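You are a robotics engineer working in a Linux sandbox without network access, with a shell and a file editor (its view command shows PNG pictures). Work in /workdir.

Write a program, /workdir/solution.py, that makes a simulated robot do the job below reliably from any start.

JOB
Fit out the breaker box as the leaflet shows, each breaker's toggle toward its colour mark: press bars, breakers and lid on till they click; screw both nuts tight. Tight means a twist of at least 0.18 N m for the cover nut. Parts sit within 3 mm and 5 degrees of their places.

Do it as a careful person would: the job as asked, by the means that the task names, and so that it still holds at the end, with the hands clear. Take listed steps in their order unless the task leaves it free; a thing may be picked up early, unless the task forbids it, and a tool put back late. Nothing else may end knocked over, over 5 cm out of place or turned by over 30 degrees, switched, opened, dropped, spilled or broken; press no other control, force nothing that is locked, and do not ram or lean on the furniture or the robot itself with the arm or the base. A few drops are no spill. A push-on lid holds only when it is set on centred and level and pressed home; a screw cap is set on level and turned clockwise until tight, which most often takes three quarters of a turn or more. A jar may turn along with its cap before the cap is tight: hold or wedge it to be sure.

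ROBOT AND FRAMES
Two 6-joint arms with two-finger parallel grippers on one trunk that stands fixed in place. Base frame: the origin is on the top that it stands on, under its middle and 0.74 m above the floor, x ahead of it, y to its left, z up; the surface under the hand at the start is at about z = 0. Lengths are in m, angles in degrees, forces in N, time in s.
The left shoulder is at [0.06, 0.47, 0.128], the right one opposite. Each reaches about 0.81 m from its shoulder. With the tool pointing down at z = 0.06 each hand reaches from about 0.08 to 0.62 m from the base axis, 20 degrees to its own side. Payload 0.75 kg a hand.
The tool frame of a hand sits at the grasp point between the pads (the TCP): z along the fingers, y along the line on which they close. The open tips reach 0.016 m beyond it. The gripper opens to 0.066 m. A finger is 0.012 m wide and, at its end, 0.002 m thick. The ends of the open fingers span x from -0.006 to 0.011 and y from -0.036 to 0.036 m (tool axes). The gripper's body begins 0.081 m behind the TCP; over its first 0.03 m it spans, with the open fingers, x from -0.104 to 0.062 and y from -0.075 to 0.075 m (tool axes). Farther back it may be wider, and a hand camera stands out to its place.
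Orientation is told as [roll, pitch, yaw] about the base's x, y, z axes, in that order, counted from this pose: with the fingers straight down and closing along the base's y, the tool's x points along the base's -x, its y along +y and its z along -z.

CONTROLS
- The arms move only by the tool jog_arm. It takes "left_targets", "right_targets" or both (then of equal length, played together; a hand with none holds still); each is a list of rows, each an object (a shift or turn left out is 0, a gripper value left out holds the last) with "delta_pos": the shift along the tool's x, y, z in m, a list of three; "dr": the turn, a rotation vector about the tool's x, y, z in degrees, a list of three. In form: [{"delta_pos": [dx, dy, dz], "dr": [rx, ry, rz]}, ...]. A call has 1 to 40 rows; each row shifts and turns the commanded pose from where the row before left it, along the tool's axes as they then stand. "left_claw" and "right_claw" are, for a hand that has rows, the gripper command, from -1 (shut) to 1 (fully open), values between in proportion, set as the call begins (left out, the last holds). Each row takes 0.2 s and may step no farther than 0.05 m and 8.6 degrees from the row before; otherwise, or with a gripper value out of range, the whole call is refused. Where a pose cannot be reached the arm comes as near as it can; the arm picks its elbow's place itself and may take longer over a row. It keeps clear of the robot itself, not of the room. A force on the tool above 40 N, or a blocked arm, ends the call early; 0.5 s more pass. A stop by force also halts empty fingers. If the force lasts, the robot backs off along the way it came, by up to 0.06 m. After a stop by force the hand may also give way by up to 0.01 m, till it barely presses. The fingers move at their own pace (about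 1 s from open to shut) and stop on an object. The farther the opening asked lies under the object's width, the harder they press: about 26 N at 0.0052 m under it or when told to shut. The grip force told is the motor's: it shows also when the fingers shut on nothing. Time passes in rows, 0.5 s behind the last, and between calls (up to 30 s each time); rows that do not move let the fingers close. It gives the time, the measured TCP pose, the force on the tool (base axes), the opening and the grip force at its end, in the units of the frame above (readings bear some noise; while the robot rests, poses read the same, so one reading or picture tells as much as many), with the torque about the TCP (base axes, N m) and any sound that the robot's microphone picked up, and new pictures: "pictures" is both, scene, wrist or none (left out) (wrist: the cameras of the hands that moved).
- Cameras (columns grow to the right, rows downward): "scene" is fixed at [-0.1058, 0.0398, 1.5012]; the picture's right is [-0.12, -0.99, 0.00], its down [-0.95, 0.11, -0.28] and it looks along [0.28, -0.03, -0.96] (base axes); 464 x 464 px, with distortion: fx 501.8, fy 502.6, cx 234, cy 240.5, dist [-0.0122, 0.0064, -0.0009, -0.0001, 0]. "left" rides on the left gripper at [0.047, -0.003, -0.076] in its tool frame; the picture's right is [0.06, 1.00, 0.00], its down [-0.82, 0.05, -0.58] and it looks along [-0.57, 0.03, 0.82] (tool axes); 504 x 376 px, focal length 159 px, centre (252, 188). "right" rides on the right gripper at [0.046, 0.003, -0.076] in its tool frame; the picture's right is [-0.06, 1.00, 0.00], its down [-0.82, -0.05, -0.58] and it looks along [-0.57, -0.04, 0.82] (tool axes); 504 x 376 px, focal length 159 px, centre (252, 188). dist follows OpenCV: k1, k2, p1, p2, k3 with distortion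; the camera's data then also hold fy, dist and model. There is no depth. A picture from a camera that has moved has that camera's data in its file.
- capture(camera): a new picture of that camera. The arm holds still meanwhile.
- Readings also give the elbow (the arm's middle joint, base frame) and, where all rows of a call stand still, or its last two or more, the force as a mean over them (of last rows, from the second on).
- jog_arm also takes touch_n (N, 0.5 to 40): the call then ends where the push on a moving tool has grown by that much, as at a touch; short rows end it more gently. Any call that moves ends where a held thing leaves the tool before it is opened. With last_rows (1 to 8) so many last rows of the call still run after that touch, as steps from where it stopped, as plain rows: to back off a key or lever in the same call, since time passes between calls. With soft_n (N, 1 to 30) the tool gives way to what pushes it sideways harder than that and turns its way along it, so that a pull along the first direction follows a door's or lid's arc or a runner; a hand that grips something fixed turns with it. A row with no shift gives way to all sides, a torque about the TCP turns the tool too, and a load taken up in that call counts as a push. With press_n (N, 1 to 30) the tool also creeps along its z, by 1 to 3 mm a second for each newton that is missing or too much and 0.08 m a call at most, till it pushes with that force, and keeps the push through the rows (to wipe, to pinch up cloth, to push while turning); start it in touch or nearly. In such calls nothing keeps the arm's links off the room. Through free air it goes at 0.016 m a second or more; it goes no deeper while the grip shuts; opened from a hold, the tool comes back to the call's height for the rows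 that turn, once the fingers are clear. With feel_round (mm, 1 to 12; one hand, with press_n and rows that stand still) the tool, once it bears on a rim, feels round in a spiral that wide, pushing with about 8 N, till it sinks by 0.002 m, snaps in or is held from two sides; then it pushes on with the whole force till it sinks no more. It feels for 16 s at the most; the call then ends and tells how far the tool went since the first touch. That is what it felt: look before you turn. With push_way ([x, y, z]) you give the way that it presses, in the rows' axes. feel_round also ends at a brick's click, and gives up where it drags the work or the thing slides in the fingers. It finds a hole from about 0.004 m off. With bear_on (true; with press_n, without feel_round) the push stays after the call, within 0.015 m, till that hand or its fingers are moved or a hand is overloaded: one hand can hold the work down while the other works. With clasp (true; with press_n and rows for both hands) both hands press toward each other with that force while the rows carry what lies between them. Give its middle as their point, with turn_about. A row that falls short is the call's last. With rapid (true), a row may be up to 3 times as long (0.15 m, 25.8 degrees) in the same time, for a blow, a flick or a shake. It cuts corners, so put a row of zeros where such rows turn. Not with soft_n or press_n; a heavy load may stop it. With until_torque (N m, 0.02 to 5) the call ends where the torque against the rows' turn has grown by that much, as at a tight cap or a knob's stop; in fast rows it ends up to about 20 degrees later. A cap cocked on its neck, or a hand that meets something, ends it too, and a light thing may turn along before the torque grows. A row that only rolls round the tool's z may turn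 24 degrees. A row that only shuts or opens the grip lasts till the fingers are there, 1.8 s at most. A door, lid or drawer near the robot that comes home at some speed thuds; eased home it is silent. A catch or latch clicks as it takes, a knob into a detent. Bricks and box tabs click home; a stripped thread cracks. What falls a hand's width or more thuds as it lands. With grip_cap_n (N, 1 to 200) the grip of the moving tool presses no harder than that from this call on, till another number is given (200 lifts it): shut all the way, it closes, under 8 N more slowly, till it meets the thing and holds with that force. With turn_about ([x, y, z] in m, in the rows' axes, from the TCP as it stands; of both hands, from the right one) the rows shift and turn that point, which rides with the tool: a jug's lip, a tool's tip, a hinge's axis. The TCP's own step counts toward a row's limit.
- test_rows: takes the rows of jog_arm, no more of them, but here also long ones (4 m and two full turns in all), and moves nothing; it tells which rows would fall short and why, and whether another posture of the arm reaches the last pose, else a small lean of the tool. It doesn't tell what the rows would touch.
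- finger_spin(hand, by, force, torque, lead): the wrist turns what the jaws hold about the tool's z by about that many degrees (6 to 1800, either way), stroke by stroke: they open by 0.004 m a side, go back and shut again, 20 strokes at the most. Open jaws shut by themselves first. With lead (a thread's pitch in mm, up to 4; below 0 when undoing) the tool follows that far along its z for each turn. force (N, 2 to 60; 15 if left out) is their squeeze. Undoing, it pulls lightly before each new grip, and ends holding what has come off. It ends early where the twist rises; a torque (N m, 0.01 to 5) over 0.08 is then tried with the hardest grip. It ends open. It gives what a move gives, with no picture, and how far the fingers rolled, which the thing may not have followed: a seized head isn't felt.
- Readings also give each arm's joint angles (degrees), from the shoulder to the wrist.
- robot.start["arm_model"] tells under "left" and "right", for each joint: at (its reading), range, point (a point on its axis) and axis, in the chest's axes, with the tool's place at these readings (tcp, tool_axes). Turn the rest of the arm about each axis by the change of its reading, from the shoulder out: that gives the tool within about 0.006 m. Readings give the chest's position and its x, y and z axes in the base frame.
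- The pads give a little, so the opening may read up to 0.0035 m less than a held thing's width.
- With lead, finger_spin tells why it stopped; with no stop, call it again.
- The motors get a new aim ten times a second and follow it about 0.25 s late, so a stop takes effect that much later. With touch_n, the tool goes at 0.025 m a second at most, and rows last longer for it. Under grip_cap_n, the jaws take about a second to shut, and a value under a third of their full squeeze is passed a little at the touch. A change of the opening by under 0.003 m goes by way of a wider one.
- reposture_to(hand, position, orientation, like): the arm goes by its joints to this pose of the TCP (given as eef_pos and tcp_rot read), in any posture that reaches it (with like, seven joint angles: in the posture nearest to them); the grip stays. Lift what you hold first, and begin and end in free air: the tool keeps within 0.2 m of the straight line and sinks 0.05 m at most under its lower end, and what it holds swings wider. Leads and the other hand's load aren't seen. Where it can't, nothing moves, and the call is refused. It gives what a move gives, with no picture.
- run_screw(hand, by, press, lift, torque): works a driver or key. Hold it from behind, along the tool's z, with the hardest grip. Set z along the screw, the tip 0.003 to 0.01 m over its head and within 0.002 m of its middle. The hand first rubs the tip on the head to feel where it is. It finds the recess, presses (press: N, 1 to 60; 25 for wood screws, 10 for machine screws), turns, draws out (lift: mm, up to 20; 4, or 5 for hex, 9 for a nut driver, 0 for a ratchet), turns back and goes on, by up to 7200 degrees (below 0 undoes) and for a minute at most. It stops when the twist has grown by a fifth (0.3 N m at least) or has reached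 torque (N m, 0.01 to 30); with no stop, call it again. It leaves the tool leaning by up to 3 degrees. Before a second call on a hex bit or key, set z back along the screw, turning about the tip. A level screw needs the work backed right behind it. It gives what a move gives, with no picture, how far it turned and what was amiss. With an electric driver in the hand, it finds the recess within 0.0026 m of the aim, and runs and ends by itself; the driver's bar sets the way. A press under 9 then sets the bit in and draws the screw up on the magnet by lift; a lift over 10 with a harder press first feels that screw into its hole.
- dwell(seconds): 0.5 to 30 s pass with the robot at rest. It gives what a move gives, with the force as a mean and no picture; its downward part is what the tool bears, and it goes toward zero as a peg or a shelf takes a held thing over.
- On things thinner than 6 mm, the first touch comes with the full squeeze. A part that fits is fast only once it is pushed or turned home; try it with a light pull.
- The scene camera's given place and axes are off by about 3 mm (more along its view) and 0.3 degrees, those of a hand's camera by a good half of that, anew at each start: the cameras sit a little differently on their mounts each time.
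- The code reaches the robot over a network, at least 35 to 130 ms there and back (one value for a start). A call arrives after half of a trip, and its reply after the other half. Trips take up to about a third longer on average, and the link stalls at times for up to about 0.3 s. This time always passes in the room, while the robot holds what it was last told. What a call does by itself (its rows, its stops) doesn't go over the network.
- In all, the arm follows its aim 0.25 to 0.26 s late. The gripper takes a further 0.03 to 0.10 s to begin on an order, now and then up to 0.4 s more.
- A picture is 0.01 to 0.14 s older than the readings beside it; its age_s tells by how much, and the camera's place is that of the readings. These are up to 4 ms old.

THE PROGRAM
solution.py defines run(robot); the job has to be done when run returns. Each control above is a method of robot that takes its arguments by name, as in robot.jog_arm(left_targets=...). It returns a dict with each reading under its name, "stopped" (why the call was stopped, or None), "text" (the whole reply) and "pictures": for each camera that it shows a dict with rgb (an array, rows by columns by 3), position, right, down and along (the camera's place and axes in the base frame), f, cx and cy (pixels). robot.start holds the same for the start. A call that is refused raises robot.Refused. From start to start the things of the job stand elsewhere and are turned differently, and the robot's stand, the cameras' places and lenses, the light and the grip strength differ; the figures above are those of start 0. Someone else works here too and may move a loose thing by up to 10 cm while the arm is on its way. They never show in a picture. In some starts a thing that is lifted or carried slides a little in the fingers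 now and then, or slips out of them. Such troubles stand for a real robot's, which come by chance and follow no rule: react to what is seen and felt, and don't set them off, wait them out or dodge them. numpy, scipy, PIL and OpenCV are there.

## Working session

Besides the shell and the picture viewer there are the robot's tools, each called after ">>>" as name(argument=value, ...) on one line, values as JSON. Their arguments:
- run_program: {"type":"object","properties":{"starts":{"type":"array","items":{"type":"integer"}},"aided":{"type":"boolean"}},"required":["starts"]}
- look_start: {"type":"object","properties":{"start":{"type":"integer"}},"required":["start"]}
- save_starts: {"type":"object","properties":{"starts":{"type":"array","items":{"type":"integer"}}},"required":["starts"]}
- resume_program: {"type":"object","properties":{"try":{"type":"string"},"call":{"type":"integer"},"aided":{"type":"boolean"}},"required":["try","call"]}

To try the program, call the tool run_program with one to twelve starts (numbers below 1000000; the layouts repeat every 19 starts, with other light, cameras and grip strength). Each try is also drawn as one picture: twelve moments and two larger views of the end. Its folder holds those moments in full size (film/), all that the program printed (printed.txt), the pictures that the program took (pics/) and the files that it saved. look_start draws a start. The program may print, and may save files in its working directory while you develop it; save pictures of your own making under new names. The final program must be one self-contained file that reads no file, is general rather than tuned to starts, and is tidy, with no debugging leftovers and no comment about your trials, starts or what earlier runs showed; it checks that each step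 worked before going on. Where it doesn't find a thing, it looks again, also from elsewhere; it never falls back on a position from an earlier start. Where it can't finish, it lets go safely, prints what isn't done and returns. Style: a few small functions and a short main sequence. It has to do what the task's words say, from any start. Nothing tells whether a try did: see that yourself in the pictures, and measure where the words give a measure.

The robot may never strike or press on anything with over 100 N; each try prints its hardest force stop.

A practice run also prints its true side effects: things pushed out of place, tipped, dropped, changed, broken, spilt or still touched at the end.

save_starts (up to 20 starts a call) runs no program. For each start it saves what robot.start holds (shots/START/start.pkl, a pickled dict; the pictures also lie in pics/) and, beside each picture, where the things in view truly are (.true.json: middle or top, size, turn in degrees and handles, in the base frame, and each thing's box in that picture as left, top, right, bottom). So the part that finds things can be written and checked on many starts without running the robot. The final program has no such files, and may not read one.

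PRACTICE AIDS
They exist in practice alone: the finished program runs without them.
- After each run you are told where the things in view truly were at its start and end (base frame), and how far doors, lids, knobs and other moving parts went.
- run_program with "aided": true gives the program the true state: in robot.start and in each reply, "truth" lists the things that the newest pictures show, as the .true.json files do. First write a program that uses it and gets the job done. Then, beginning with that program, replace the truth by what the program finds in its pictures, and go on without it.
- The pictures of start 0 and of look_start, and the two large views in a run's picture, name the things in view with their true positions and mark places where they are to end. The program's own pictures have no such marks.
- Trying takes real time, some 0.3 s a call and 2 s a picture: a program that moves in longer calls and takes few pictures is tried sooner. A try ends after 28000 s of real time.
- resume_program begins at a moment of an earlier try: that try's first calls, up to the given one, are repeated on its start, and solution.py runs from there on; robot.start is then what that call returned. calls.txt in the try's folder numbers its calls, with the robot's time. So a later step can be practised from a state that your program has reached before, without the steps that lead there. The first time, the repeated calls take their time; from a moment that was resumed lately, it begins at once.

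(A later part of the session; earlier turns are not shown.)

```bash
cd /workdir; for s in 0 2 3 5; do echo "== $s"; sed -n '/ plan /,$p' runs/014_start$s/log.txt | grep -vE "^   box|dump|shut|lifted|held|fit " | cut -c1-120 | awk '/^       [0-9]/{split($0,a,"]"); sub(/^ +/,"",a[1]); printf "%s]%s]; ", a[1], a[3]; next}{print}' | sed 's/  */ /g'; done
```

```text
== 0
earth terminal bar plan right cost 1.5 lean -5 width 0.012 yaw 90
 at [ 0.1 -0.5 -3.3] [-0.1 -0.1 -0. ]
 ** heard snap t50.3
 peck [-0.4 0.2 1.8] [ 0.1 -0.1 -0.3] [ 0. -1. 11.]
 measured loose 0.50 [ 0. -0.1 0.2] [ 0. -0. -0.1] (array([ 0., 0., 12.]), [0.013, 0.037], -90.0, 0)
 poke
1 [ 0.1 -0.2 1.5] [1. 2.2 3. ]; 2 [ 0.1 -0.1 0.9] [1.1 2.4 3.2]; 3 [-0.2 -0.7 -0.3] [1.5 5.2 8.7]; 4 [ 0.2 0.6 -0.1] [ -3. -12.3 1.4]; 5 [ 0.3 0.7 -0.2] [1.4 7.2 6.2]; 6 [ 0.2 0.7 -0.2] [ 0.1 2.2 13.6]; 7 [ 0.2 0.7 -0.1] [ 0.5 2.9 15.7]; 8 [ 0.2 0.7 -0.1] [ 0.8 4.7 16. ]; 9 [ 0.2 0.7 -0.1] [ 0.8 4. 16.3]; 10 [ 0.2 0.6 -0.2] [ 0.2 3.2 17.4]; 11 [ 0.3 0.6 -0.1] [ 0.4 3.6 18.5]; 12 [ 0.3 0.7 -0. ] [ -2.9 -12.3 8.3]; 13 [ 0.3 0.6 -0. ] [ 0.6 1.6 19.5]; 14 [ 0.4 0.8 -0. ] [ -3.2 -13.6 10.4]; measured poked 0.48 [ 0.1 0.6 -0.4] [-0. 0. -0.1] (array([ 0., 1., 12.]), [0.013, 0.037], -90.0, 0)
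 poke
1 [-0.4 -1.1 -0.2] [ 1.9 6.6 12.5]; 2 [-0.4 -1.1 -0.1] [-2. -9.1 1.2]; 3 [-0.4 -0.9 -0.1] [-3. -9.9 2.4]; 4 [-0.4 -1. -0.2] [ 0.4 6. 14.7]; 5 [-0.4 -1. -0. ] [-2.5 -8.8 3.1]; 6 [-0.4 -1. -0.1] [-0.7 -1. 10.8]; 7 [-0.4 -1. -0.2] [-0.1 2.6 17.4]; 8 [-0.3 -0.9 -0.2] [ -4.2 -15. 9. ]; 9 [-0.3 -0.9 -0.2] [-2.7 -6.6 13.4]; 10 [-0.2 -0.9 -0.2] [-0.6 0.6 19.4]; measured poked 0.49 [ 0. 0.5 -0.4] [-0. 0. -0.1] (array([ 0., 1., 12.]), [0.013, 0.037], -90.0, 0)
 pull
1 [ 0.1 -0.1 0.1] [ 1.5 4.6 -5.3]; 2 [0.1 0.2 0.8] [ 0.8 1.7 -6.2]; 3 [-0. 0.1 1.3] [ 1.2 3.7 -6.5]; 4 [-0.3 -1.2 1.7] [ 1. 1.4 -7.7]; 5 [-0.4 -1.1 2.3] [ 1. 2.6 -7.1]; 6 [-0.2 -1.4 3.1] [ 0.7 1.2 -8.1]; 7 [-0.1 -1.4 4.3] [ 2. 2.7 -7.8]; 8 [-0. -1.5 5.8] [ 1.4 1.6 -8.4]; 9 [ 0.1 -1.3 6.9] [ 1.3 1. -8.7]; 10 [-0.5 -1.7 9.2] [ 0.8 0.9 -8.2]; 11 [-0.8 -1.7 12.3] [ 0.2 -0.6 -8.1]; 12 [-0.7 -1.5 12.7] [ 0.9 3.5 -6.5]; 13 [-0.6 -1.6 13.6] [ 0.6 0.2 -8.2]; 14 [-0.7 -1.7 16. ] [ 0.5 2.6 -7.3]; measured pulled 0.32 [-1.2 2.3 2.8] [ 0. 0. -0.] (array([-1., -1., 20.]), [0.021, 0.046], -90.0, 3)
 poke
1 [-0.1 -0.8 7.8] [ 0.6 2.7 16.9]; 2 [-0.1 -0.7 7.9] [-1.8 -8.7 9.7]; 3 [-0.1 -0.7 7.9] [-0.2 -1.8 17.4]; 4 [ 0. -0.6 7.9] [-0.5 -2. 19. ]; 5 [ 0.1 -0.5 7.9] [ 0.5 0.4 20.3]; 6 [ 0.1 -0.5 7.9] [ 0.4 0.3 20.6]; 7 [-0. -0.6 8. ] [ 0.1 -0.2 20.5]; 8 [-0. -0.5 8. ] [ 0.2 -0.7 22.2]; 9 [ 0.1 -0.4 8. ] [-0. -1.4 22.2]; 10 [ 0.1 -0.3 8.1] [ 0.5 0.6 22.6]; 11 [ 0.1 -0.3 8.1] [-1.7 -5.9 20.8]; 12 [ 0.1 -0.2 8.1] [-1.3 -5.6 22.5]; 13 [ 0.2 -0.1 8.1] [-1.1 -5.9 23.7]; 14 [ 0.2 -0.1 8.1] [ 0.1 -2. 26.2]; measured poked 0.24 [-0.1 1.5 1.5] [-0. 0. 0.1] (array([-1., 1., 20.]), [0.021, 0.046], -90.0, 3)
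== 2
twenty amp breaker plan right cost 0.7 lean -20 width 0.045 yaw 90
 at [-0.5 -1. -0.1] [-0.1 -0.2 -0.3]
 peck [-0.5 -0.6 1.2] [-0. 0.1 -0.1] [-5. -8. -0.]
 measured loose 0.56 [-0.3 0.3 1.1] [-0. -0.1 0. ] (array([-1., -0., 39.]), [0.018, 0.092], -90.0, 0)
 poke
1 [ -6.3 -12.7 6.3] [ 0. 0.6 -2. ]; 2 [ -7. -13.6 3.4] [ 5.2 9.5 -0. ]; 3 [ -6.3 -12.9 4.7] [-3.3 -7.1 -0.3]; ** heard snap t64.4
4 [ -6.5 -12.5 10.1] [ 3.1 5.7 -0.5]; ** heard pop t65.2
 measured poked 0.57 [ 0.3 0.7 -0.6] [-0.1 -0.1 0. ] (array([ 0., -0., 38.]), [0.017, 0.091], -90.0, 0)
 ** heard snap t71.9
 poke
1 [-3.7 -9.4 7.5] [-0.4 0.5 -0.8]; 2 [-4.2 -9.7 4.1] [1.9 3.6 0.1]; 3 [-4.2 -9.6 4.3] [ 0.5 0.5 -0.9]; 4 [-4.3 -9.4 0.5] [3.4 5.8 0.5]; 5 [-4.4 -9.6 0.3] [4.1 6.8 3.6]; 6 [-4.4 -9.3 0.3] [4.8 8. 3.5]; 7 [-4.5 -9.5 0.2] [4.6 7.6 5.5]; 8 [-4.6 -9.7 0.1] [5.3 9.2 5.9]; 9 [-4.5 -9.5 0.2] [4.3 8.8 6.3]; 10 [-4.5 -9.5 0.2] [4.2 8.4 5.1]; ** heard pop t87.1
 measured poked 0.48 [ 0.3 0.8 -0.5] [-0.1 0. -0. ] (array([ 0., 1., 38.]), [0.017, 0.091], -90.0, 0)
 ** heard snap t97.8
 pull
1 [ 0.2 -0.3 0.5] [-2. -3. -4.7]; 2 [ 0.1 -0.4 2. ] [-0.8 -1.9 -6.4]; 3 [ 0.2 -0.4 2.4] [ 0.1 -0.6 -6.9]; 4 [-0. -0.3 3.8] [-1.6 -3.6 -7.5]; 5 [-0. -0.2 4.3] [ 0.1 -0.7 -7. ]; 6 [-0.2 -0.8 4.6] [-0.9 -2.2 -7.6]; 7 [-0.2 0. 7.9] [-0.8 -1.8 -7.2]; 8 [-0.3 -0.1 8.3] [ 0.2 0.3 -6.8]; 9 [-0.5 -0.5 9.4] [-2.2 -2.4 -8. ]; 10 [ 0.4 -0.8 11.2] [-0.7 -1.2 -7.4]; 11 [-0.4 -0.7 11.6] [ 0.9 2.7 -6.8]; 12 [ 0.2 -1.4 12.7] [-0.4 -0.4 -7.7]; 13 [-0.1 -1.1 13.2] [-0.2 -0.4 -8. ]; 14 [ 0.1 -1.4 14.9] [-0.8 -1.8 -7.9]; measured pulled 0.56 [ 0.1 0.2 -0.2] [-0.1 -0. 0. ] (array([ 0., -0., 38.]), [0.017, 0.091], -90.0, 0)
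 poke
1 [ -6.3 -14.3 7.1] [-0.2 0.4 -2. ]; ** heard pop t126.8
2 [ -7.7 -16.8 -1.4] [ 1.9 4.4 -1.8]; 3 [ -7.7 -15.7 0.4] [ 5.4 11. -0.1]; 4 [ -8.4 -16.3 -0.2] [ 5.8 11.9 0.4]; 5 [ -8.2 -16.5 -0.2] [ 5.3 11. 0.3]; ** heard snap t131.5
6 [ -7.7 -15.8 -0.5] [ 4.1 7.7 10.3]; ** heard pop t132.6
 measured poked 0.50 [ 0.2 0.5 -0.4] [-0.1 -0. 0.1] (array([ 0., -0., 38.]), [0.017, 0.091], -90.0, 0)
 shove
1 [0.5 1.4 5.5] [-2.5 -4.7 0.3]; 2 [-0.4 1.6 4.8] [-0.3 -1.1 1.8]; 3 [-0.4 1.6 4.5] [0.3 0.1 1.7]; 4 [-0.5 1.8 4.3] [ 0.1 -0.3 1.6]; 5 [-0.7 1.7 3.9] [ 0. -0.3 1.8]; 6 [-1.7 1.8 2.6] [0.7 0.2 1.6]; 7 [-1.9 1.8 2.3] [ 0.3 -0.2 1.6]; 8 [-2. 1.9 1.9] [ 0.1 -0.1 1.6]; 9 [-2.1 1.8 1.6] [ 0.2 -0.1 1.8]; ** heard snap t152.5
10 [-2.2 2. -2.6] [ 0.5 -0.9 3.7]; 11 [-2.1 1.9 -2.6] [ 0.6 -1.6 4.4]; 12 [-2.2 1.7 -2.6] [ 0.5 -2.2 1.9]; 13 [-2.2 1.7 -2.7] [ 1.2 -2.3 2.9]; 14 [-2.2 1.7 -2.7] [ 1.3 -2.4 2. ]; back
 measured shoved 0.50 [ 0.4 0.7 -0.5] [-0.1 -0.1 0.3] (array([ 0., 1., 38.]), [0.017, 0.091], -88.0, 0)
 poke
1 [ -6.1 -11.4 4.1] [ 0.9 2.2 -2.2]; 2 [ -5. -12. 4.3] [ 1.6 2.4 -1.9]; 3 [ -5.8 -11.3 4.7] [ 0.6 1.6 -2.3]; 4 [ -5.3 -12. 3.1] [ 0.9 1.1 -1.8]; 5 [ -6. -12.2 -0. ] [ 4.6 8.7 -0.8]; 6 [ -5.7 -11.9 -0.2] [ 6. 11.5 1.4]; 7 [ -5.8 -11.8 -0.4] [2.7 5.4 6.6]; 8 [ -5.9 -12.1 -0.4] [ 4.1 8. 13.7]; 9 [ -5.9 -11.8 -0.2] [-4.8 -9.8 0.3]; 10 [ -5.2 -12.5 -0.2] [3.6 7.6 1.7]; 11 [ -5.2 -12.4 -0.4] [-3.7 -7.8 6.2]; 12 [ -5.2 -12.3 -0.4] [ -6.5 -13.8 5.6]; 13 [ -5.2 -11.5 -0.3] [2.8 6.5 2.8]; 14 [ -5.2 -11.5 -0.5] [ 3.5 7.4 16.8]; measured poked 0.46 [ 0.3 0.8 -0.8] [-0. -0.2 0.4] (array([ 0., 1., 38.]), [0.017, 0.091], -88.0, 0)
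== 3
main breaker block plan right cost 1.3 lean -25 width 0.045 yaw 90
 at [ 1. 1. -0.4] [ 0.5 -0.6 0.1]
 peck [0.9 1.3 3.9] [ 0.3 -0.2 0. ] [0. 1. 6.]
 peck [0.1 0.4 2.8] [ 0.1 -0.1 0. ] [2. 2. 2.]
 measured loose 0.51 [-0.1 0.1 1.3] [-0. -0.1 -0. ] (array([ 0., 0., 39.]), [0.018, 0.092], -90.0, 0)
 poke
1 [-14.1 -29.6 1.5] [ 0.8 1.7 -3.7]; 2 [-14.5 -29.3 4. ] [ 0. 0.8 -3.1]; 3 [-13.8 -29.1 -4.6] [0.6 0.6 0.6]; 4 [-13.7 -29.3 -1. ] [ 3.8 9.7 -0.4]; 5 [-12.7 -28.7 -5.3] [-2.4 -7.1 -0.3]; 6 [-13.5 -27.8 -2.4] [ 2.2 5.3 -1.3]; ** heard snap t76.8
7 [-13.4 -31.1 -21.6] [ 5.4 10.2 4. ]; measured poked 0.60 [ 0.1 0.7 -0.4] [-0.1 0. 0.1] (array([ 0., 1., 38.]), [0.017, 0.091], -90.0, 0)
 poke
1 [-16.1 -34.8 -15.9] [ 0.1 -0.1 -1.6]; 2 [-14.5 -33.5 -5.8] [-0.2 -0.2 -1.8]; 3 [-15.3 -33.2 -1.5] [-0.9 -2. -0.3]; 4 [-15.2 -32.3 1.1] [-0.8 -1.8 -0.3]; 5 [-14.7 -33.5 -9.5] [ 1.3 3. -0.4]; 6 [-14.9 -33.9 -15.5] [4.1 9.4 0.1]; 7 [-15.3 -33.3 -6.1] [ 0.8 1.7 -1.6]; 8 [-15.3 -34. -16.6] [4. 8.9 0.3]; 9 [-15.3 -33.6 -20.1] [-0.3 -0.2 -1.8]; 10 [-15. -33.6 -22.2] [ 4. 9.1 -1. ]; measured poked 0.59 [ 0.1 0.6 -0.4] [-0.1 0. 0. ] (array([ 0., 1., 38.]), [0.017, 0.091], -90.0, 0)
 pull
1 [-0.3 -0.3 0.2] [ 1.7 2.2 -3.4]; 2 [-0.6 -0.8 0.5] [-1.7 -2.7 -8.5]; 3 [-0.6 -1.1 1.5] [-1.7 -4. -9.4]; 4 [-0.4 -1.5 2. ] [-0.9 -2.2 -8.9]; 5 [-0.3 -1.4 4. ] [-1.7 -3.2 -9. ]; 6 [-0.5 -1.4 5.5] [-2.1 -3.8 -9. ]; 7 [-0.5 -0.9 7.7] [-1.9 -3.8 -9.3]; 8 [-0.3 -0.7 9.9] [-2.3 -4.3 -9. ]; 9 [-0.5 -0.9 10.4] [-1.2 -1.9 -8.5]; 10 [-0.5 -1.2 11. ] [-1.4 -3. -9.3]; 11 [-0.7 -1.1 12. ] [ 0.5 0.8 -8.1]; 12 [-0.8 -1.4 13.4] [-0.7 -1.1 -8.6]; 13 [-0.7 -1.5 13.8] [-1.8 -2.4 -9. ]; 14 [-0.6 -1.5 15.7] [-1.6 -3.2 -9.6]; measured pulled 0.28 [0.4 1.5 2.6] [-0. 0.3 -0.2] (array([ 1., -1., 45.]), [0.021, 0.1], -90.0, 4)
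 poke
1 [-14.3 -35.1 -24.1] [1.4 2.2 1.1]; 2 [-14.1 -35.8 -25.6] [-0. -1. 13.7]; 3 [-13.9 -35.4 -25.3] [ -5.3 -12.7 3.5]; 4 [-14.2 -36.2 -24.3] [-1.9 -4.1 -1.3]; 5 [-13.5 -34.7 -27.2] [ -4.9 -12.4 4.8]; 6 [-13.3 -35.7 -27.3] [3.8 7. 2.7]; 7 [-13. -36.8 -30.1] [ 2.7 3.6 14.5]; 8 [-13. -36.6 -29.9] [ -7.1 -18.6 3.8]; 9 [-12.9 -36.6 -30. ] [ 0.4 -4.1 8.2]; 10 [-12.9 -36.7 -30.1] [ -4.1 -13.3 10. ]; 11 [-12.9 -36.6 -30.1] [ -8.3 -20.5 8.4]; 12 [-13. -36.8 -30. ] [4.9 7.9 6. ]; 13 [-12.8 -36.7 -30.2] [ -6.1 -18. 10.2]; 14 [-12.8 -36.5 -30.3] [ 1.5 -2.5 19.8]; measured poked 0.59 [-0. 0.2 -0. ] [-0. -0.1 0. ] (array([ 0., 1., 38.]), [0.017, 0.091], -90.0, 0)
 shove
1 [ -9.5 -16.1 0.4] [-1.3 -4. -1.6]; 2 [ -9.1 -13.5 14.3] [-2.5 -5.8 -0.2]; 3 [ -9.1 -13.4 14.3] [-1.4 -3.1 0.8]; 4 [ -9.2 -13.3 14.1] [-1.2 -2.2 1. ]; 5 [ -9.4 -13.2 14. ] [-1.2 -3.7 0.5]; 6 [ -9.5 -13.2 13.9] [-1.6 -3.8 0.4]; 7 [ -9.6 -13.1 13.8] [-1. -3.3 0.9]; 8 [ -9.6 -13. 13.5] [-0.9 -2.6 0.6]; 9 [ -9.9 -13. 13.4] [-1.7 -4. 0.4]; 10 [-10.7 -12.4 12.9] [-0.7 -2.6 0.9]; 11 [-12. -11.8 12.9] [-0.2 -0.5 1.5]; 12 [-11.9 -13.1 -3.4] [ 0.8 1.1 -1.9]; 13 [-12.4 -13.3 -8.9] [ 3.5 7.6 -0.8]; 14 [-12.7 -12.7 -1.6] [-0.9 -2.7 -2.4]; back
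 measured shoved 0.63 [ 0. 0.3 -0. ] [-0. -0. 0.] (array([ 0., 1., 38.]), [0.017, 0.091], -90.0, 0)
 poke
1 [-15.8 -33.9 -11.4] [ 1.5 3.3 -2.2]; 2 [-14.4 -31.5 -4.1] [-1.2 -1.9 1.3]; 3 [-14.6 -31.6 -8.8] [ 0.3 0.7 -3.1]; 4 [-14.3 -31. -7.3] [ 0.3 1.5 -2.6]; 5 [-15.7 -34.1 -12.3] [ 1.9 4.9 -1.9]; 6 [-15.1 -34. -20.4] [2. 5.3 1.4]; 7 [-14.8 -33.3 -17.4] [-2.1 -5.3 -0.7]; 8 [-14.9 -32.9 -11.7] [ 3.4 7.2 -1. ]; 9 [-15.4 -34.3 -23.6] [1.5 2.6 1.5]; 10 [-14.8 -33.2 -18.8] [-3.1 -6.8 -0. ]; ** heard pop t224.9
11 [-15. -33.4 -20.5] [ 6.4 14.4 0.3]; 12 [-15. -32.5 -13.7] [ 1.2 2. -2.4]; 13 [-14.7 -32.7 -18.8] [-2.9 -6.8 -0.3]; ** heard snap t228.6
14 [-14.3 -35.6 -27.1] [4.5 7. 9.8]; measured poked 0.58 [ 0.1 0.6 -0.3] [-0.1 0. -0. ] (array([ 0., 1., 38.]), [0.017, 0.091], -90.0, 0)
== 5
neutral terminal bar plan right cost 1.5 lean 0 width 0.012 yaw 90
 at [ 1.1 -0.8 -2.6] [-0.4 -0. -0.1]
 peck [ 0.6 -0.3 0.7] [ 0.2 0. -0.4] [1. 2. 4.]
 measured loose 0.50 [0.2 0.2 0.1] [ 0. 0. -0.] (array([ 0., 0., 13.]), [0.014, 0.038], -90.0, 0)
 poke
1 [-0.3 0.6 1.4] [0.5 2.2 4.3]; ** heard snap t64.0
2 [-0. 0.5 0.8] [-2.1 -8.1 2.5]; measured poked 0.51 [-0.1 0.1 0. ] [-0. 0. -0.] (array([ 0., 0., 12.]), [0.013, 0.037], -90.0, 0)
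 poke
1 [-0.7 0.3 0.4] [0.2 1.9 6.8]; 2 [-0.7 0.3 0.4] [-0.2 0.9 9.4]; 3 [-0.6 0.4 0.4] [-0.2 0.9 11.3]; 4 [-0.6 0.4 0.4] [ 0. 1. 12.5]; 5 [-0.5 0.5 0.4] [ 0.2 4.2 15.6]; 6 [-0.5 0.6 0.4] [ 1.1 4.8 16. ]; 7 [-0.4 0.7 0.4] [ 0.6 3.9 16.8]; 8 [-0.4 0.8 0.4] [ 0.5 3.3 17.3]; 9 [-0.4 0.8 0.4] [ 0.6 2.7 18.6]; 10 [-0.4 0.8 0.4] [ 0.6 1.6 18.7]; measured poked 0.47 [-0.1 -0.3 0.5] [ 0. 0. -0.] (array([ 0., 1., 12.]), [0.013, 0.037], -90.0, 0)
 pull
1 [ 0.2 -0.3 0.4] [ 0.1 -0.4 -5. ]; 2 [ 0.1 -0.4 1.5] [-0.3 -2.2 -6.5]; 3 [-0.2 -0.5 2.8] [-0.2 -2.7 -6.6]; 4 [-0.3 -0.4 3.2] [ 1.4 5. -4.2]; 5 [-0.2 -1.3 4.8] [ 0.3 -1.8 -6.7]; 6 [-0. 0.2 6.1] [ 1. 4. -5.1]; 7 [-0.2 -0.6 6.5] [ 0.9 1.6 -6.6]; 8 [-0.1 -1.1 7.2] [ 0.6 -0.1 -7.3]; 9 [ 0.1 -0.9 9.9] [ 0.3 -1.8 -8. ]; 10 [-0.1 -1.1 8.9] [ 3.8 13.7 -3.5]; ** heard pop t110.8
11 [-0. -0.4 16.4] [ 0.3 -1.2 -4.4]; measured pulled 0.47 [-0.3 -0. 0.6] [0. 0. 0.] (array([-1., -1., 13.]), [0.014, 0.038], -90.0, 0)
 ** heard snap t120.6
 poke
1 [0.1 0.4 0.5] [ 2.2 4.8 14.3]; 2 [0.1 0.6 0.5] [ 1.2 3.7 15.8]; 3 [0.1 0.5 0.6] [ 1.1 4.7 16.1]; 4 [0.3 0.9 0.6] [ -2.8 -12. 6.7]; 5 [0.4 1.1 0.6] [ 0.7 0.4 15.8]; 6 [0.4 1.2 0.7] [-0.9 -3.6 13.8]; 7 [0.4 1.2 0.6] [ 1. 1.9 18. ]; 8 [0.4 1.3 0.5] [ 0.7 2.2 18.9]; 9 [0.4 1.4 0.5] [ 0.8 1.1 19.7]; 10 [0.4 1.4 0.6] [ 0.8 0.8 19.5]; 11 [0.7 1.4 0.3] [ 0.3 0.2 20.6]; 12 [0.7 1.5 0.3] [ 0.2 -0.2 21. ]; 13 [0.8 1.6 0.3] [ 0. -0.9 22.1]; 14 [0.8 1.6 0.2] [-0.1 -1.3 24.3]; measured poked 0.51 [-0.1 0.1 -0. ] [-0. 0. -0.] (array([ 0., 1., 12.]), [0.013, 0.037], -90.0, 0)
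```

```bash
cd /workdir; for s in 4 1; do echo "== $s"; sed -n '/cover nut plan/,$p' runs/014_start$s/log.txt | grep -vE "^   box|dump|shut t|lifted" | cut -c1-330 | sed 's/  */ /g'; done
```

```text
== 4
cover nut plan left cost 4.3 lean 0 width 0.025 yaw 30
 fit 0.44 n75 [-0.2 0.4 0. ] [-0.5 0.5 0.9]
 at [-0.5 -0.3 -0.4] [0.1 0.3 0.2]
 held 0.49 n71 [ 0.6 -0.1 -0.7] [ 0.2 0.3 -0. ]
 peck [ 0.2 -0. 2. ] [-0. -0.2 0.1] [ 1. -1. 4.]
 nut 0.55 [ 0.1 -1.1 -0.4] [ 0.1 -0. 0. ] (array([ 0., 0., 10.]), [0.086, 0.106], -89.0, 0)
 at [ 0.1 0.1 -1.3] [-0.1 -0.1 -0.3] [-53.42 1.08 24.24 0.81 63.6 -1.68]
 spin [ 1.9 0.8 -3.1] [ 2.2 -1.7 -149.3] 146.49920336696061 [-0.04, 0.07, -0.03] 0.0654 {'clock': 185.0, 'stops so far': 1, 'fingers rolled': 458.0, 'strokes': 4} (array([ 0., -1., 10.]), [0.086, 0.106], -180.0, 0)
 spin [ 1.3 -1.8 2.2] [ 3.2 -1.7 -158.5] 154.85848620265074 [0.16, 0.04, 0.04] 0.0658 {'clock': 271.0, 'stops so far': 1, 'fingers rolled': 289.0, 'strokes': 4} (array([ 1., -1., 9.]), [0.085, 0.105], -154.0, 0)
 spin [-2.4 0.7 -1.1] [ 2.9 -1. -165.3] 161.42897993077898 [0.0, -0.01, 0.0] 0.0586 {'clock': 335.3, 'stops so far': 1, 'fingers rolled': 720.0, 'strokes': 5} (array([-1., -1., 7.]), [0.083, 0.103], -151.0, 0)
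 spin [-2.3 -1.6 6.2] [ 1.8 -1.4 -92. ] 87.66353948151568 [0.01, -0.1, -0.04] 0.066 {'clock': 399.2, 'stops so far': 1, 'fingers rolled': 284.0, 'strokes': 4} (array([1., 0., 6.]), [0.082, 0.102], -120.0, 0)
 spin [12. 4.7 16.2] [ 3.7 -2.3 -95.8] 92.44416382104414 [0.11, 0.04, 0.01] 0.0 {'stopped': 'the grip shut on nothing', 'clock': 510.4, 'stops so far': 1, 'fingers rolled': 584.0, 'strokes': 5} (array([-1., -2., 4.]), [0.08, 0.1], 106.0, 0)
 twist test
 0 0.1 [0.4, 0.02, 0.27] 105.0
 1 2.2 [0.13, 0.27, 0.36] 
 2 5.7 [0.25, 0.12, 0.33] 
 3 8.8 [0.34, 0.17, 0.41] 97.0
 4 11.5 [0.32, 0.21, 0.47] 
 5 14.3 [0.35, 0.15, 0.48] 
 6 17.1 [0.39, 0.24, 0.58] 89.0
 7 19.6 [0.41, 0.27, 0.71] 
 8 22.5 [0.44, 0.24, 0.7] 
 9 26.0 [0.23, 0.33, 0.61] 81.0
 10 28.9 [0.12, 0.41, 0.56] 
 11 31.7 [0.12, 0.33, 0.55] 
 12 34.5 [0.05, 0.4, 0.57] 73.0
 13 37.1 [0.06, 0.63, 0.62] 
 14 40.4 [0.25, 0.52, 0.62] 
 15 43.0 [0.17, 0.71, 0.75] 65.0
cover nut plan left cost 6.0 lean 0 width 0.025 yaw 60
 fit 0.36 n74 [ 0.2 -1.4 0.3] [-0.8 -0.1 0.2]
 at [-0.1 0.6 -2.1] [-0. 0. -0.2]
 held 0.35 n71 [0. 0.7 0.2] [-0.2 0. 0. ]
 peck [ 0.7 -0.9 0.8] [-0.3 -0.1 -0.2] [ 4. -12. 1.]
 nut 0.58 [-0.5 0.2 0.1] [-0.1 0.1 -0. ] (array([-1., 0., 10.]), [0.086, 0.106], -91.0, 0)
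 at [-0.8 -0.8 -2.5] [-0.7 0.4 0.2] [ 63.64 25.25 -10.05 -0.45 77.08 -3.45]
 spin [-0.3 3.6 -1.6] [ 0.9 0.6 -149.1] 146.23669445819226 [0.21, -0.14, 0.04] 0.0232 {'stopped': 'the arm has no room for the strokes', 'clock': 621.4, 'stops so far': 1, 'fingers rolled': 258.0, 'strokes': 6} (array([-1., -2., 10.]), [0.086, 0.106], 14.0, 0)
 spin [ 2.4 -1.6 3.8] [ -1.1 -1.4 -155.9] 152.3370427860697 [-0.14, 0.14, -0.01] 0.0394 {'clock': 691.1, 'stops so far': 1, 'fingers rolled': 520.0, 'strokes': 8} (array([ 1., -1., 9.]), [0.085, 0.105], -137.0, 0)
 spin [-0.3 -2.5 2.4] [ -1.5 -2. -158.9] 155.56604343954572 [0.17, -0.05, 0.01] 0.0595 {'clock': 759.4, 'stops so far': 1, 'fingers rolled': 696.0, 'strokes': 6} (array([-1., -2., 7.]), [0.083, 0.103], -116.0, 0)
 spin [ 0.2 -1.5 2.2] [ -1.8 -1.8 -161.1] 157.60418759676134 [0.21, -0.02, 0.0] 0.0366 {'clock': 822.0, 'stops so far': 1, 'fingers rolled': 758.0, 'strokes': 6} (array([-1., -2., 5.]), [0.081, 0.101], -154.0, 0)
 spin [ 0. -0.8 0.4] [ -1.6 -0. -75.1] 71.61730661932407 [-0.03, -0.03, 0.0] 0.0391 {'stopped': 'the twist at the wrist rose to the torque asked for', 'clock': 854.8, 'stops so far': 1, 'fingers rolled': 139.0, 'strokes': 4} (array([ 0., -1., 4.]), [0.08, 0.1], 100.0, 0)
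== 1
cover nut plan left cost 4.4 lean 0 width 0.025 yaw -60
 fit 0.46 n70 [0.3 0.7 0.4] [-0.2 -1.2 0.1]
 at [ 1.5 0.6 -1.1] [0. 0.1 0.1]
 held 0.43 n69 [ 0.7 0.1 -0.6] [0.6 0.2 0. ]
 peck [-0.6 0.5 0.6] [-0.1 -0.1 0.2] [ 4. -6. 7.]
 nut 0.55 [-0.8 0. 0. ] [0. 0.1 0. ] (array([-1., 1., 10.]), [0.086, 0.106], -83.0, 0)
 at [ 0. 0.2 -1.7] [0.5 0.1 0.1] [-59.53 29.71 -18.05 2.28 79.16 1.95]
 spin [ 1.2 0.2 -1. ] [ -0.2 0.4 -147.6] 149.96222967968205 [0.19, 0.11, -0.01] 0.037 {'clock': 198.2, 'fingers rolled': 444.0, 'strokes': 8} (array([ 0., 1., 10.]), [0.086, 0.106], -164.0, 0)
 spin [ 0.5 0.9 -0.2] [ -0.4 0.8 -144.9] 147.29858132110897 [0.14, 0.1, -0.04] 0.0392 {'clock': 258.5, 'fingers rolled': 310.0, 'strokes': 6} (array([-1., 1., 9.]), [0.085, 0.105], -93.0, 0)
 spin [-0.4 1.1 -1.9] [ 0.3 0.9 -148.6] 150.5874902876073 [0.01, -0.11, 0.03] 0.0252 {'stopped': 'the arm has no room for the strokes', 'clock': 314.9, 'fingers rolled': 401.0, 'strokes': 6} (array([-1., 1., 8.]), [0.084, 0.104], -126.0, 0)
 spin [ 0.5 1.3 -0.8] [ -0.1 -0.3 -147.9] 150.26596266191137 [-0.11, -0.13, -0.02] 0.0573 {'clock': 389.4, 'fingers rolled': 438.0, 'strokes': 7} (array([0., 1., 7.]), [0.083, 0.103], 173.0, 0)
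 spin [11.6 -4.2 9.9] [ 0.6 -2. -168.6] 171.74718735988122 [0.02, -0.03, -0.03] 0.0 {'stopped': 'the grip shut on nothing', 'clock': 471.6, 'fingers rolled': 859.0, 'strokes': 6} (array([-2., 11., 10.]), [0.085, 0.107], 124.0, 4)
 twist test
 0 4.7 [0.21, -0.09, 0.04] -113.0
 1 7.9 [0.12, 0.0, 0.03] 
 2 10.6 [0.22, -0.01, 0.1] 
 3 13.4 [0.18, -0.38, 0.21] -122.0
 4 16.7 [0.28, -0.14, 0.15] 
 5 19.4 [0.07, -0.46, 0.22] 
 6 22.4 [0.29, -0.17, 0.19] -131.0
 7 25.4 [0.09, -0.18, 0.15] 
 8 28.5 [0.1, -0.15, 0.16] 
 9 31.8 [0.04, -0.5, 0.14] -141.0
 10 34.7 [-0.08, -0.27, 0.06] 
 11 37.4 [-0.15, -0.07, 0.05] 
 12 41.0 [0.22, 0.02, 0.07] -150.0
 13 43.9 [0.21, 0.0, 0.1] 
 14 46.5 [0.13, 0.16, 0.08] 
 15 49.7 [0.08, -0.06, 0.06] -159.0
cover nut plan right cost 4.3 lean 0 width 0.025 yaw 30
 fit 0.35 n82 [-1.8 -1. 0.1] [0.8 0.1 0.3]
 at [-0.6 0.7 -0.9] [ 0. 0.1 -0.5]
 held 0.38 n72 [-0.1 0.4 -0.4] [-0.7 0.1 -0. ]
 peck [ 0.8 -0.5 0.5] [-0.2 -0. 0.1] [0. 1. 3.]
 nut 0.46 [-0.1 -0.9 -0.8] [ 0. -0.1 0. ] (array([ 1., -1., 8.]), [0.084, 0.105], -90.0, 4)
 at [ 0. -0.5 0.1] [ 0.2 -0. -0.2] [46.83 5.82 17.22 0.72 64.85 0.92]
 spin [2.1 4.3 5.7] [-0.5 0.1 30. ] -28.54993284176516 [0.14, -0.1, 0.02] 0.0 {'stopped': 'the grip shut on nothing', 'clock': 589.6, 'fingers rolled': 150.0, 'strokes': 2} (array([ 5., 23., 9.]), [0.084, 0.106], 132.0, 4)
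```

```bash
cd /workdir && ls && wc -l src/*.py *.py
```

```text
ba0.py
boxposes.pkl
dev0.py
dv.py
dv2.py
exp.py
exp2.py
exp3.py
models_dev.py
mont.py
pics
runs
shots
solution.py
src
start0
t1.py
t10.py
t11.py
t12.py
t13.py
t14.py
t15.py
t16.py
t17.py
t18.py
t19.py
t2.py
t3.py
t4.py
t5.py
t6.py
t7.py
t8.py
t9.py
tab.py
v
  109 src/a_geom.py
   61 src/b_solid.py
  200 src/c_vision.py
   64 src/d_shapes.py
  194 src/e_arm.py
   74 src/f_plan.py
   40 ba0.py
   23 dev0.py
   58 dv.py
    8 dv2.py
   88 exp.py
   92 exp2.py
   58 exp3.py
   41 models_dev.py
   19 mont.py
   16 solution.py
   14 t1.py
   16 t10.py
   14 t11.py
   10 t12.py
   10 t13.py
   21 t14.py
   17 t15.py
    9 t16.py
    9 t17.py
   30 t18.py
   16 t19.py
   11 t2.py
   13 t3.py
   15 t4.py
   12 t5.py
    7 t6.py
    7 t7.py
   14 t8.py
    4 t9.py
   14 tab.py
 1408 total
```

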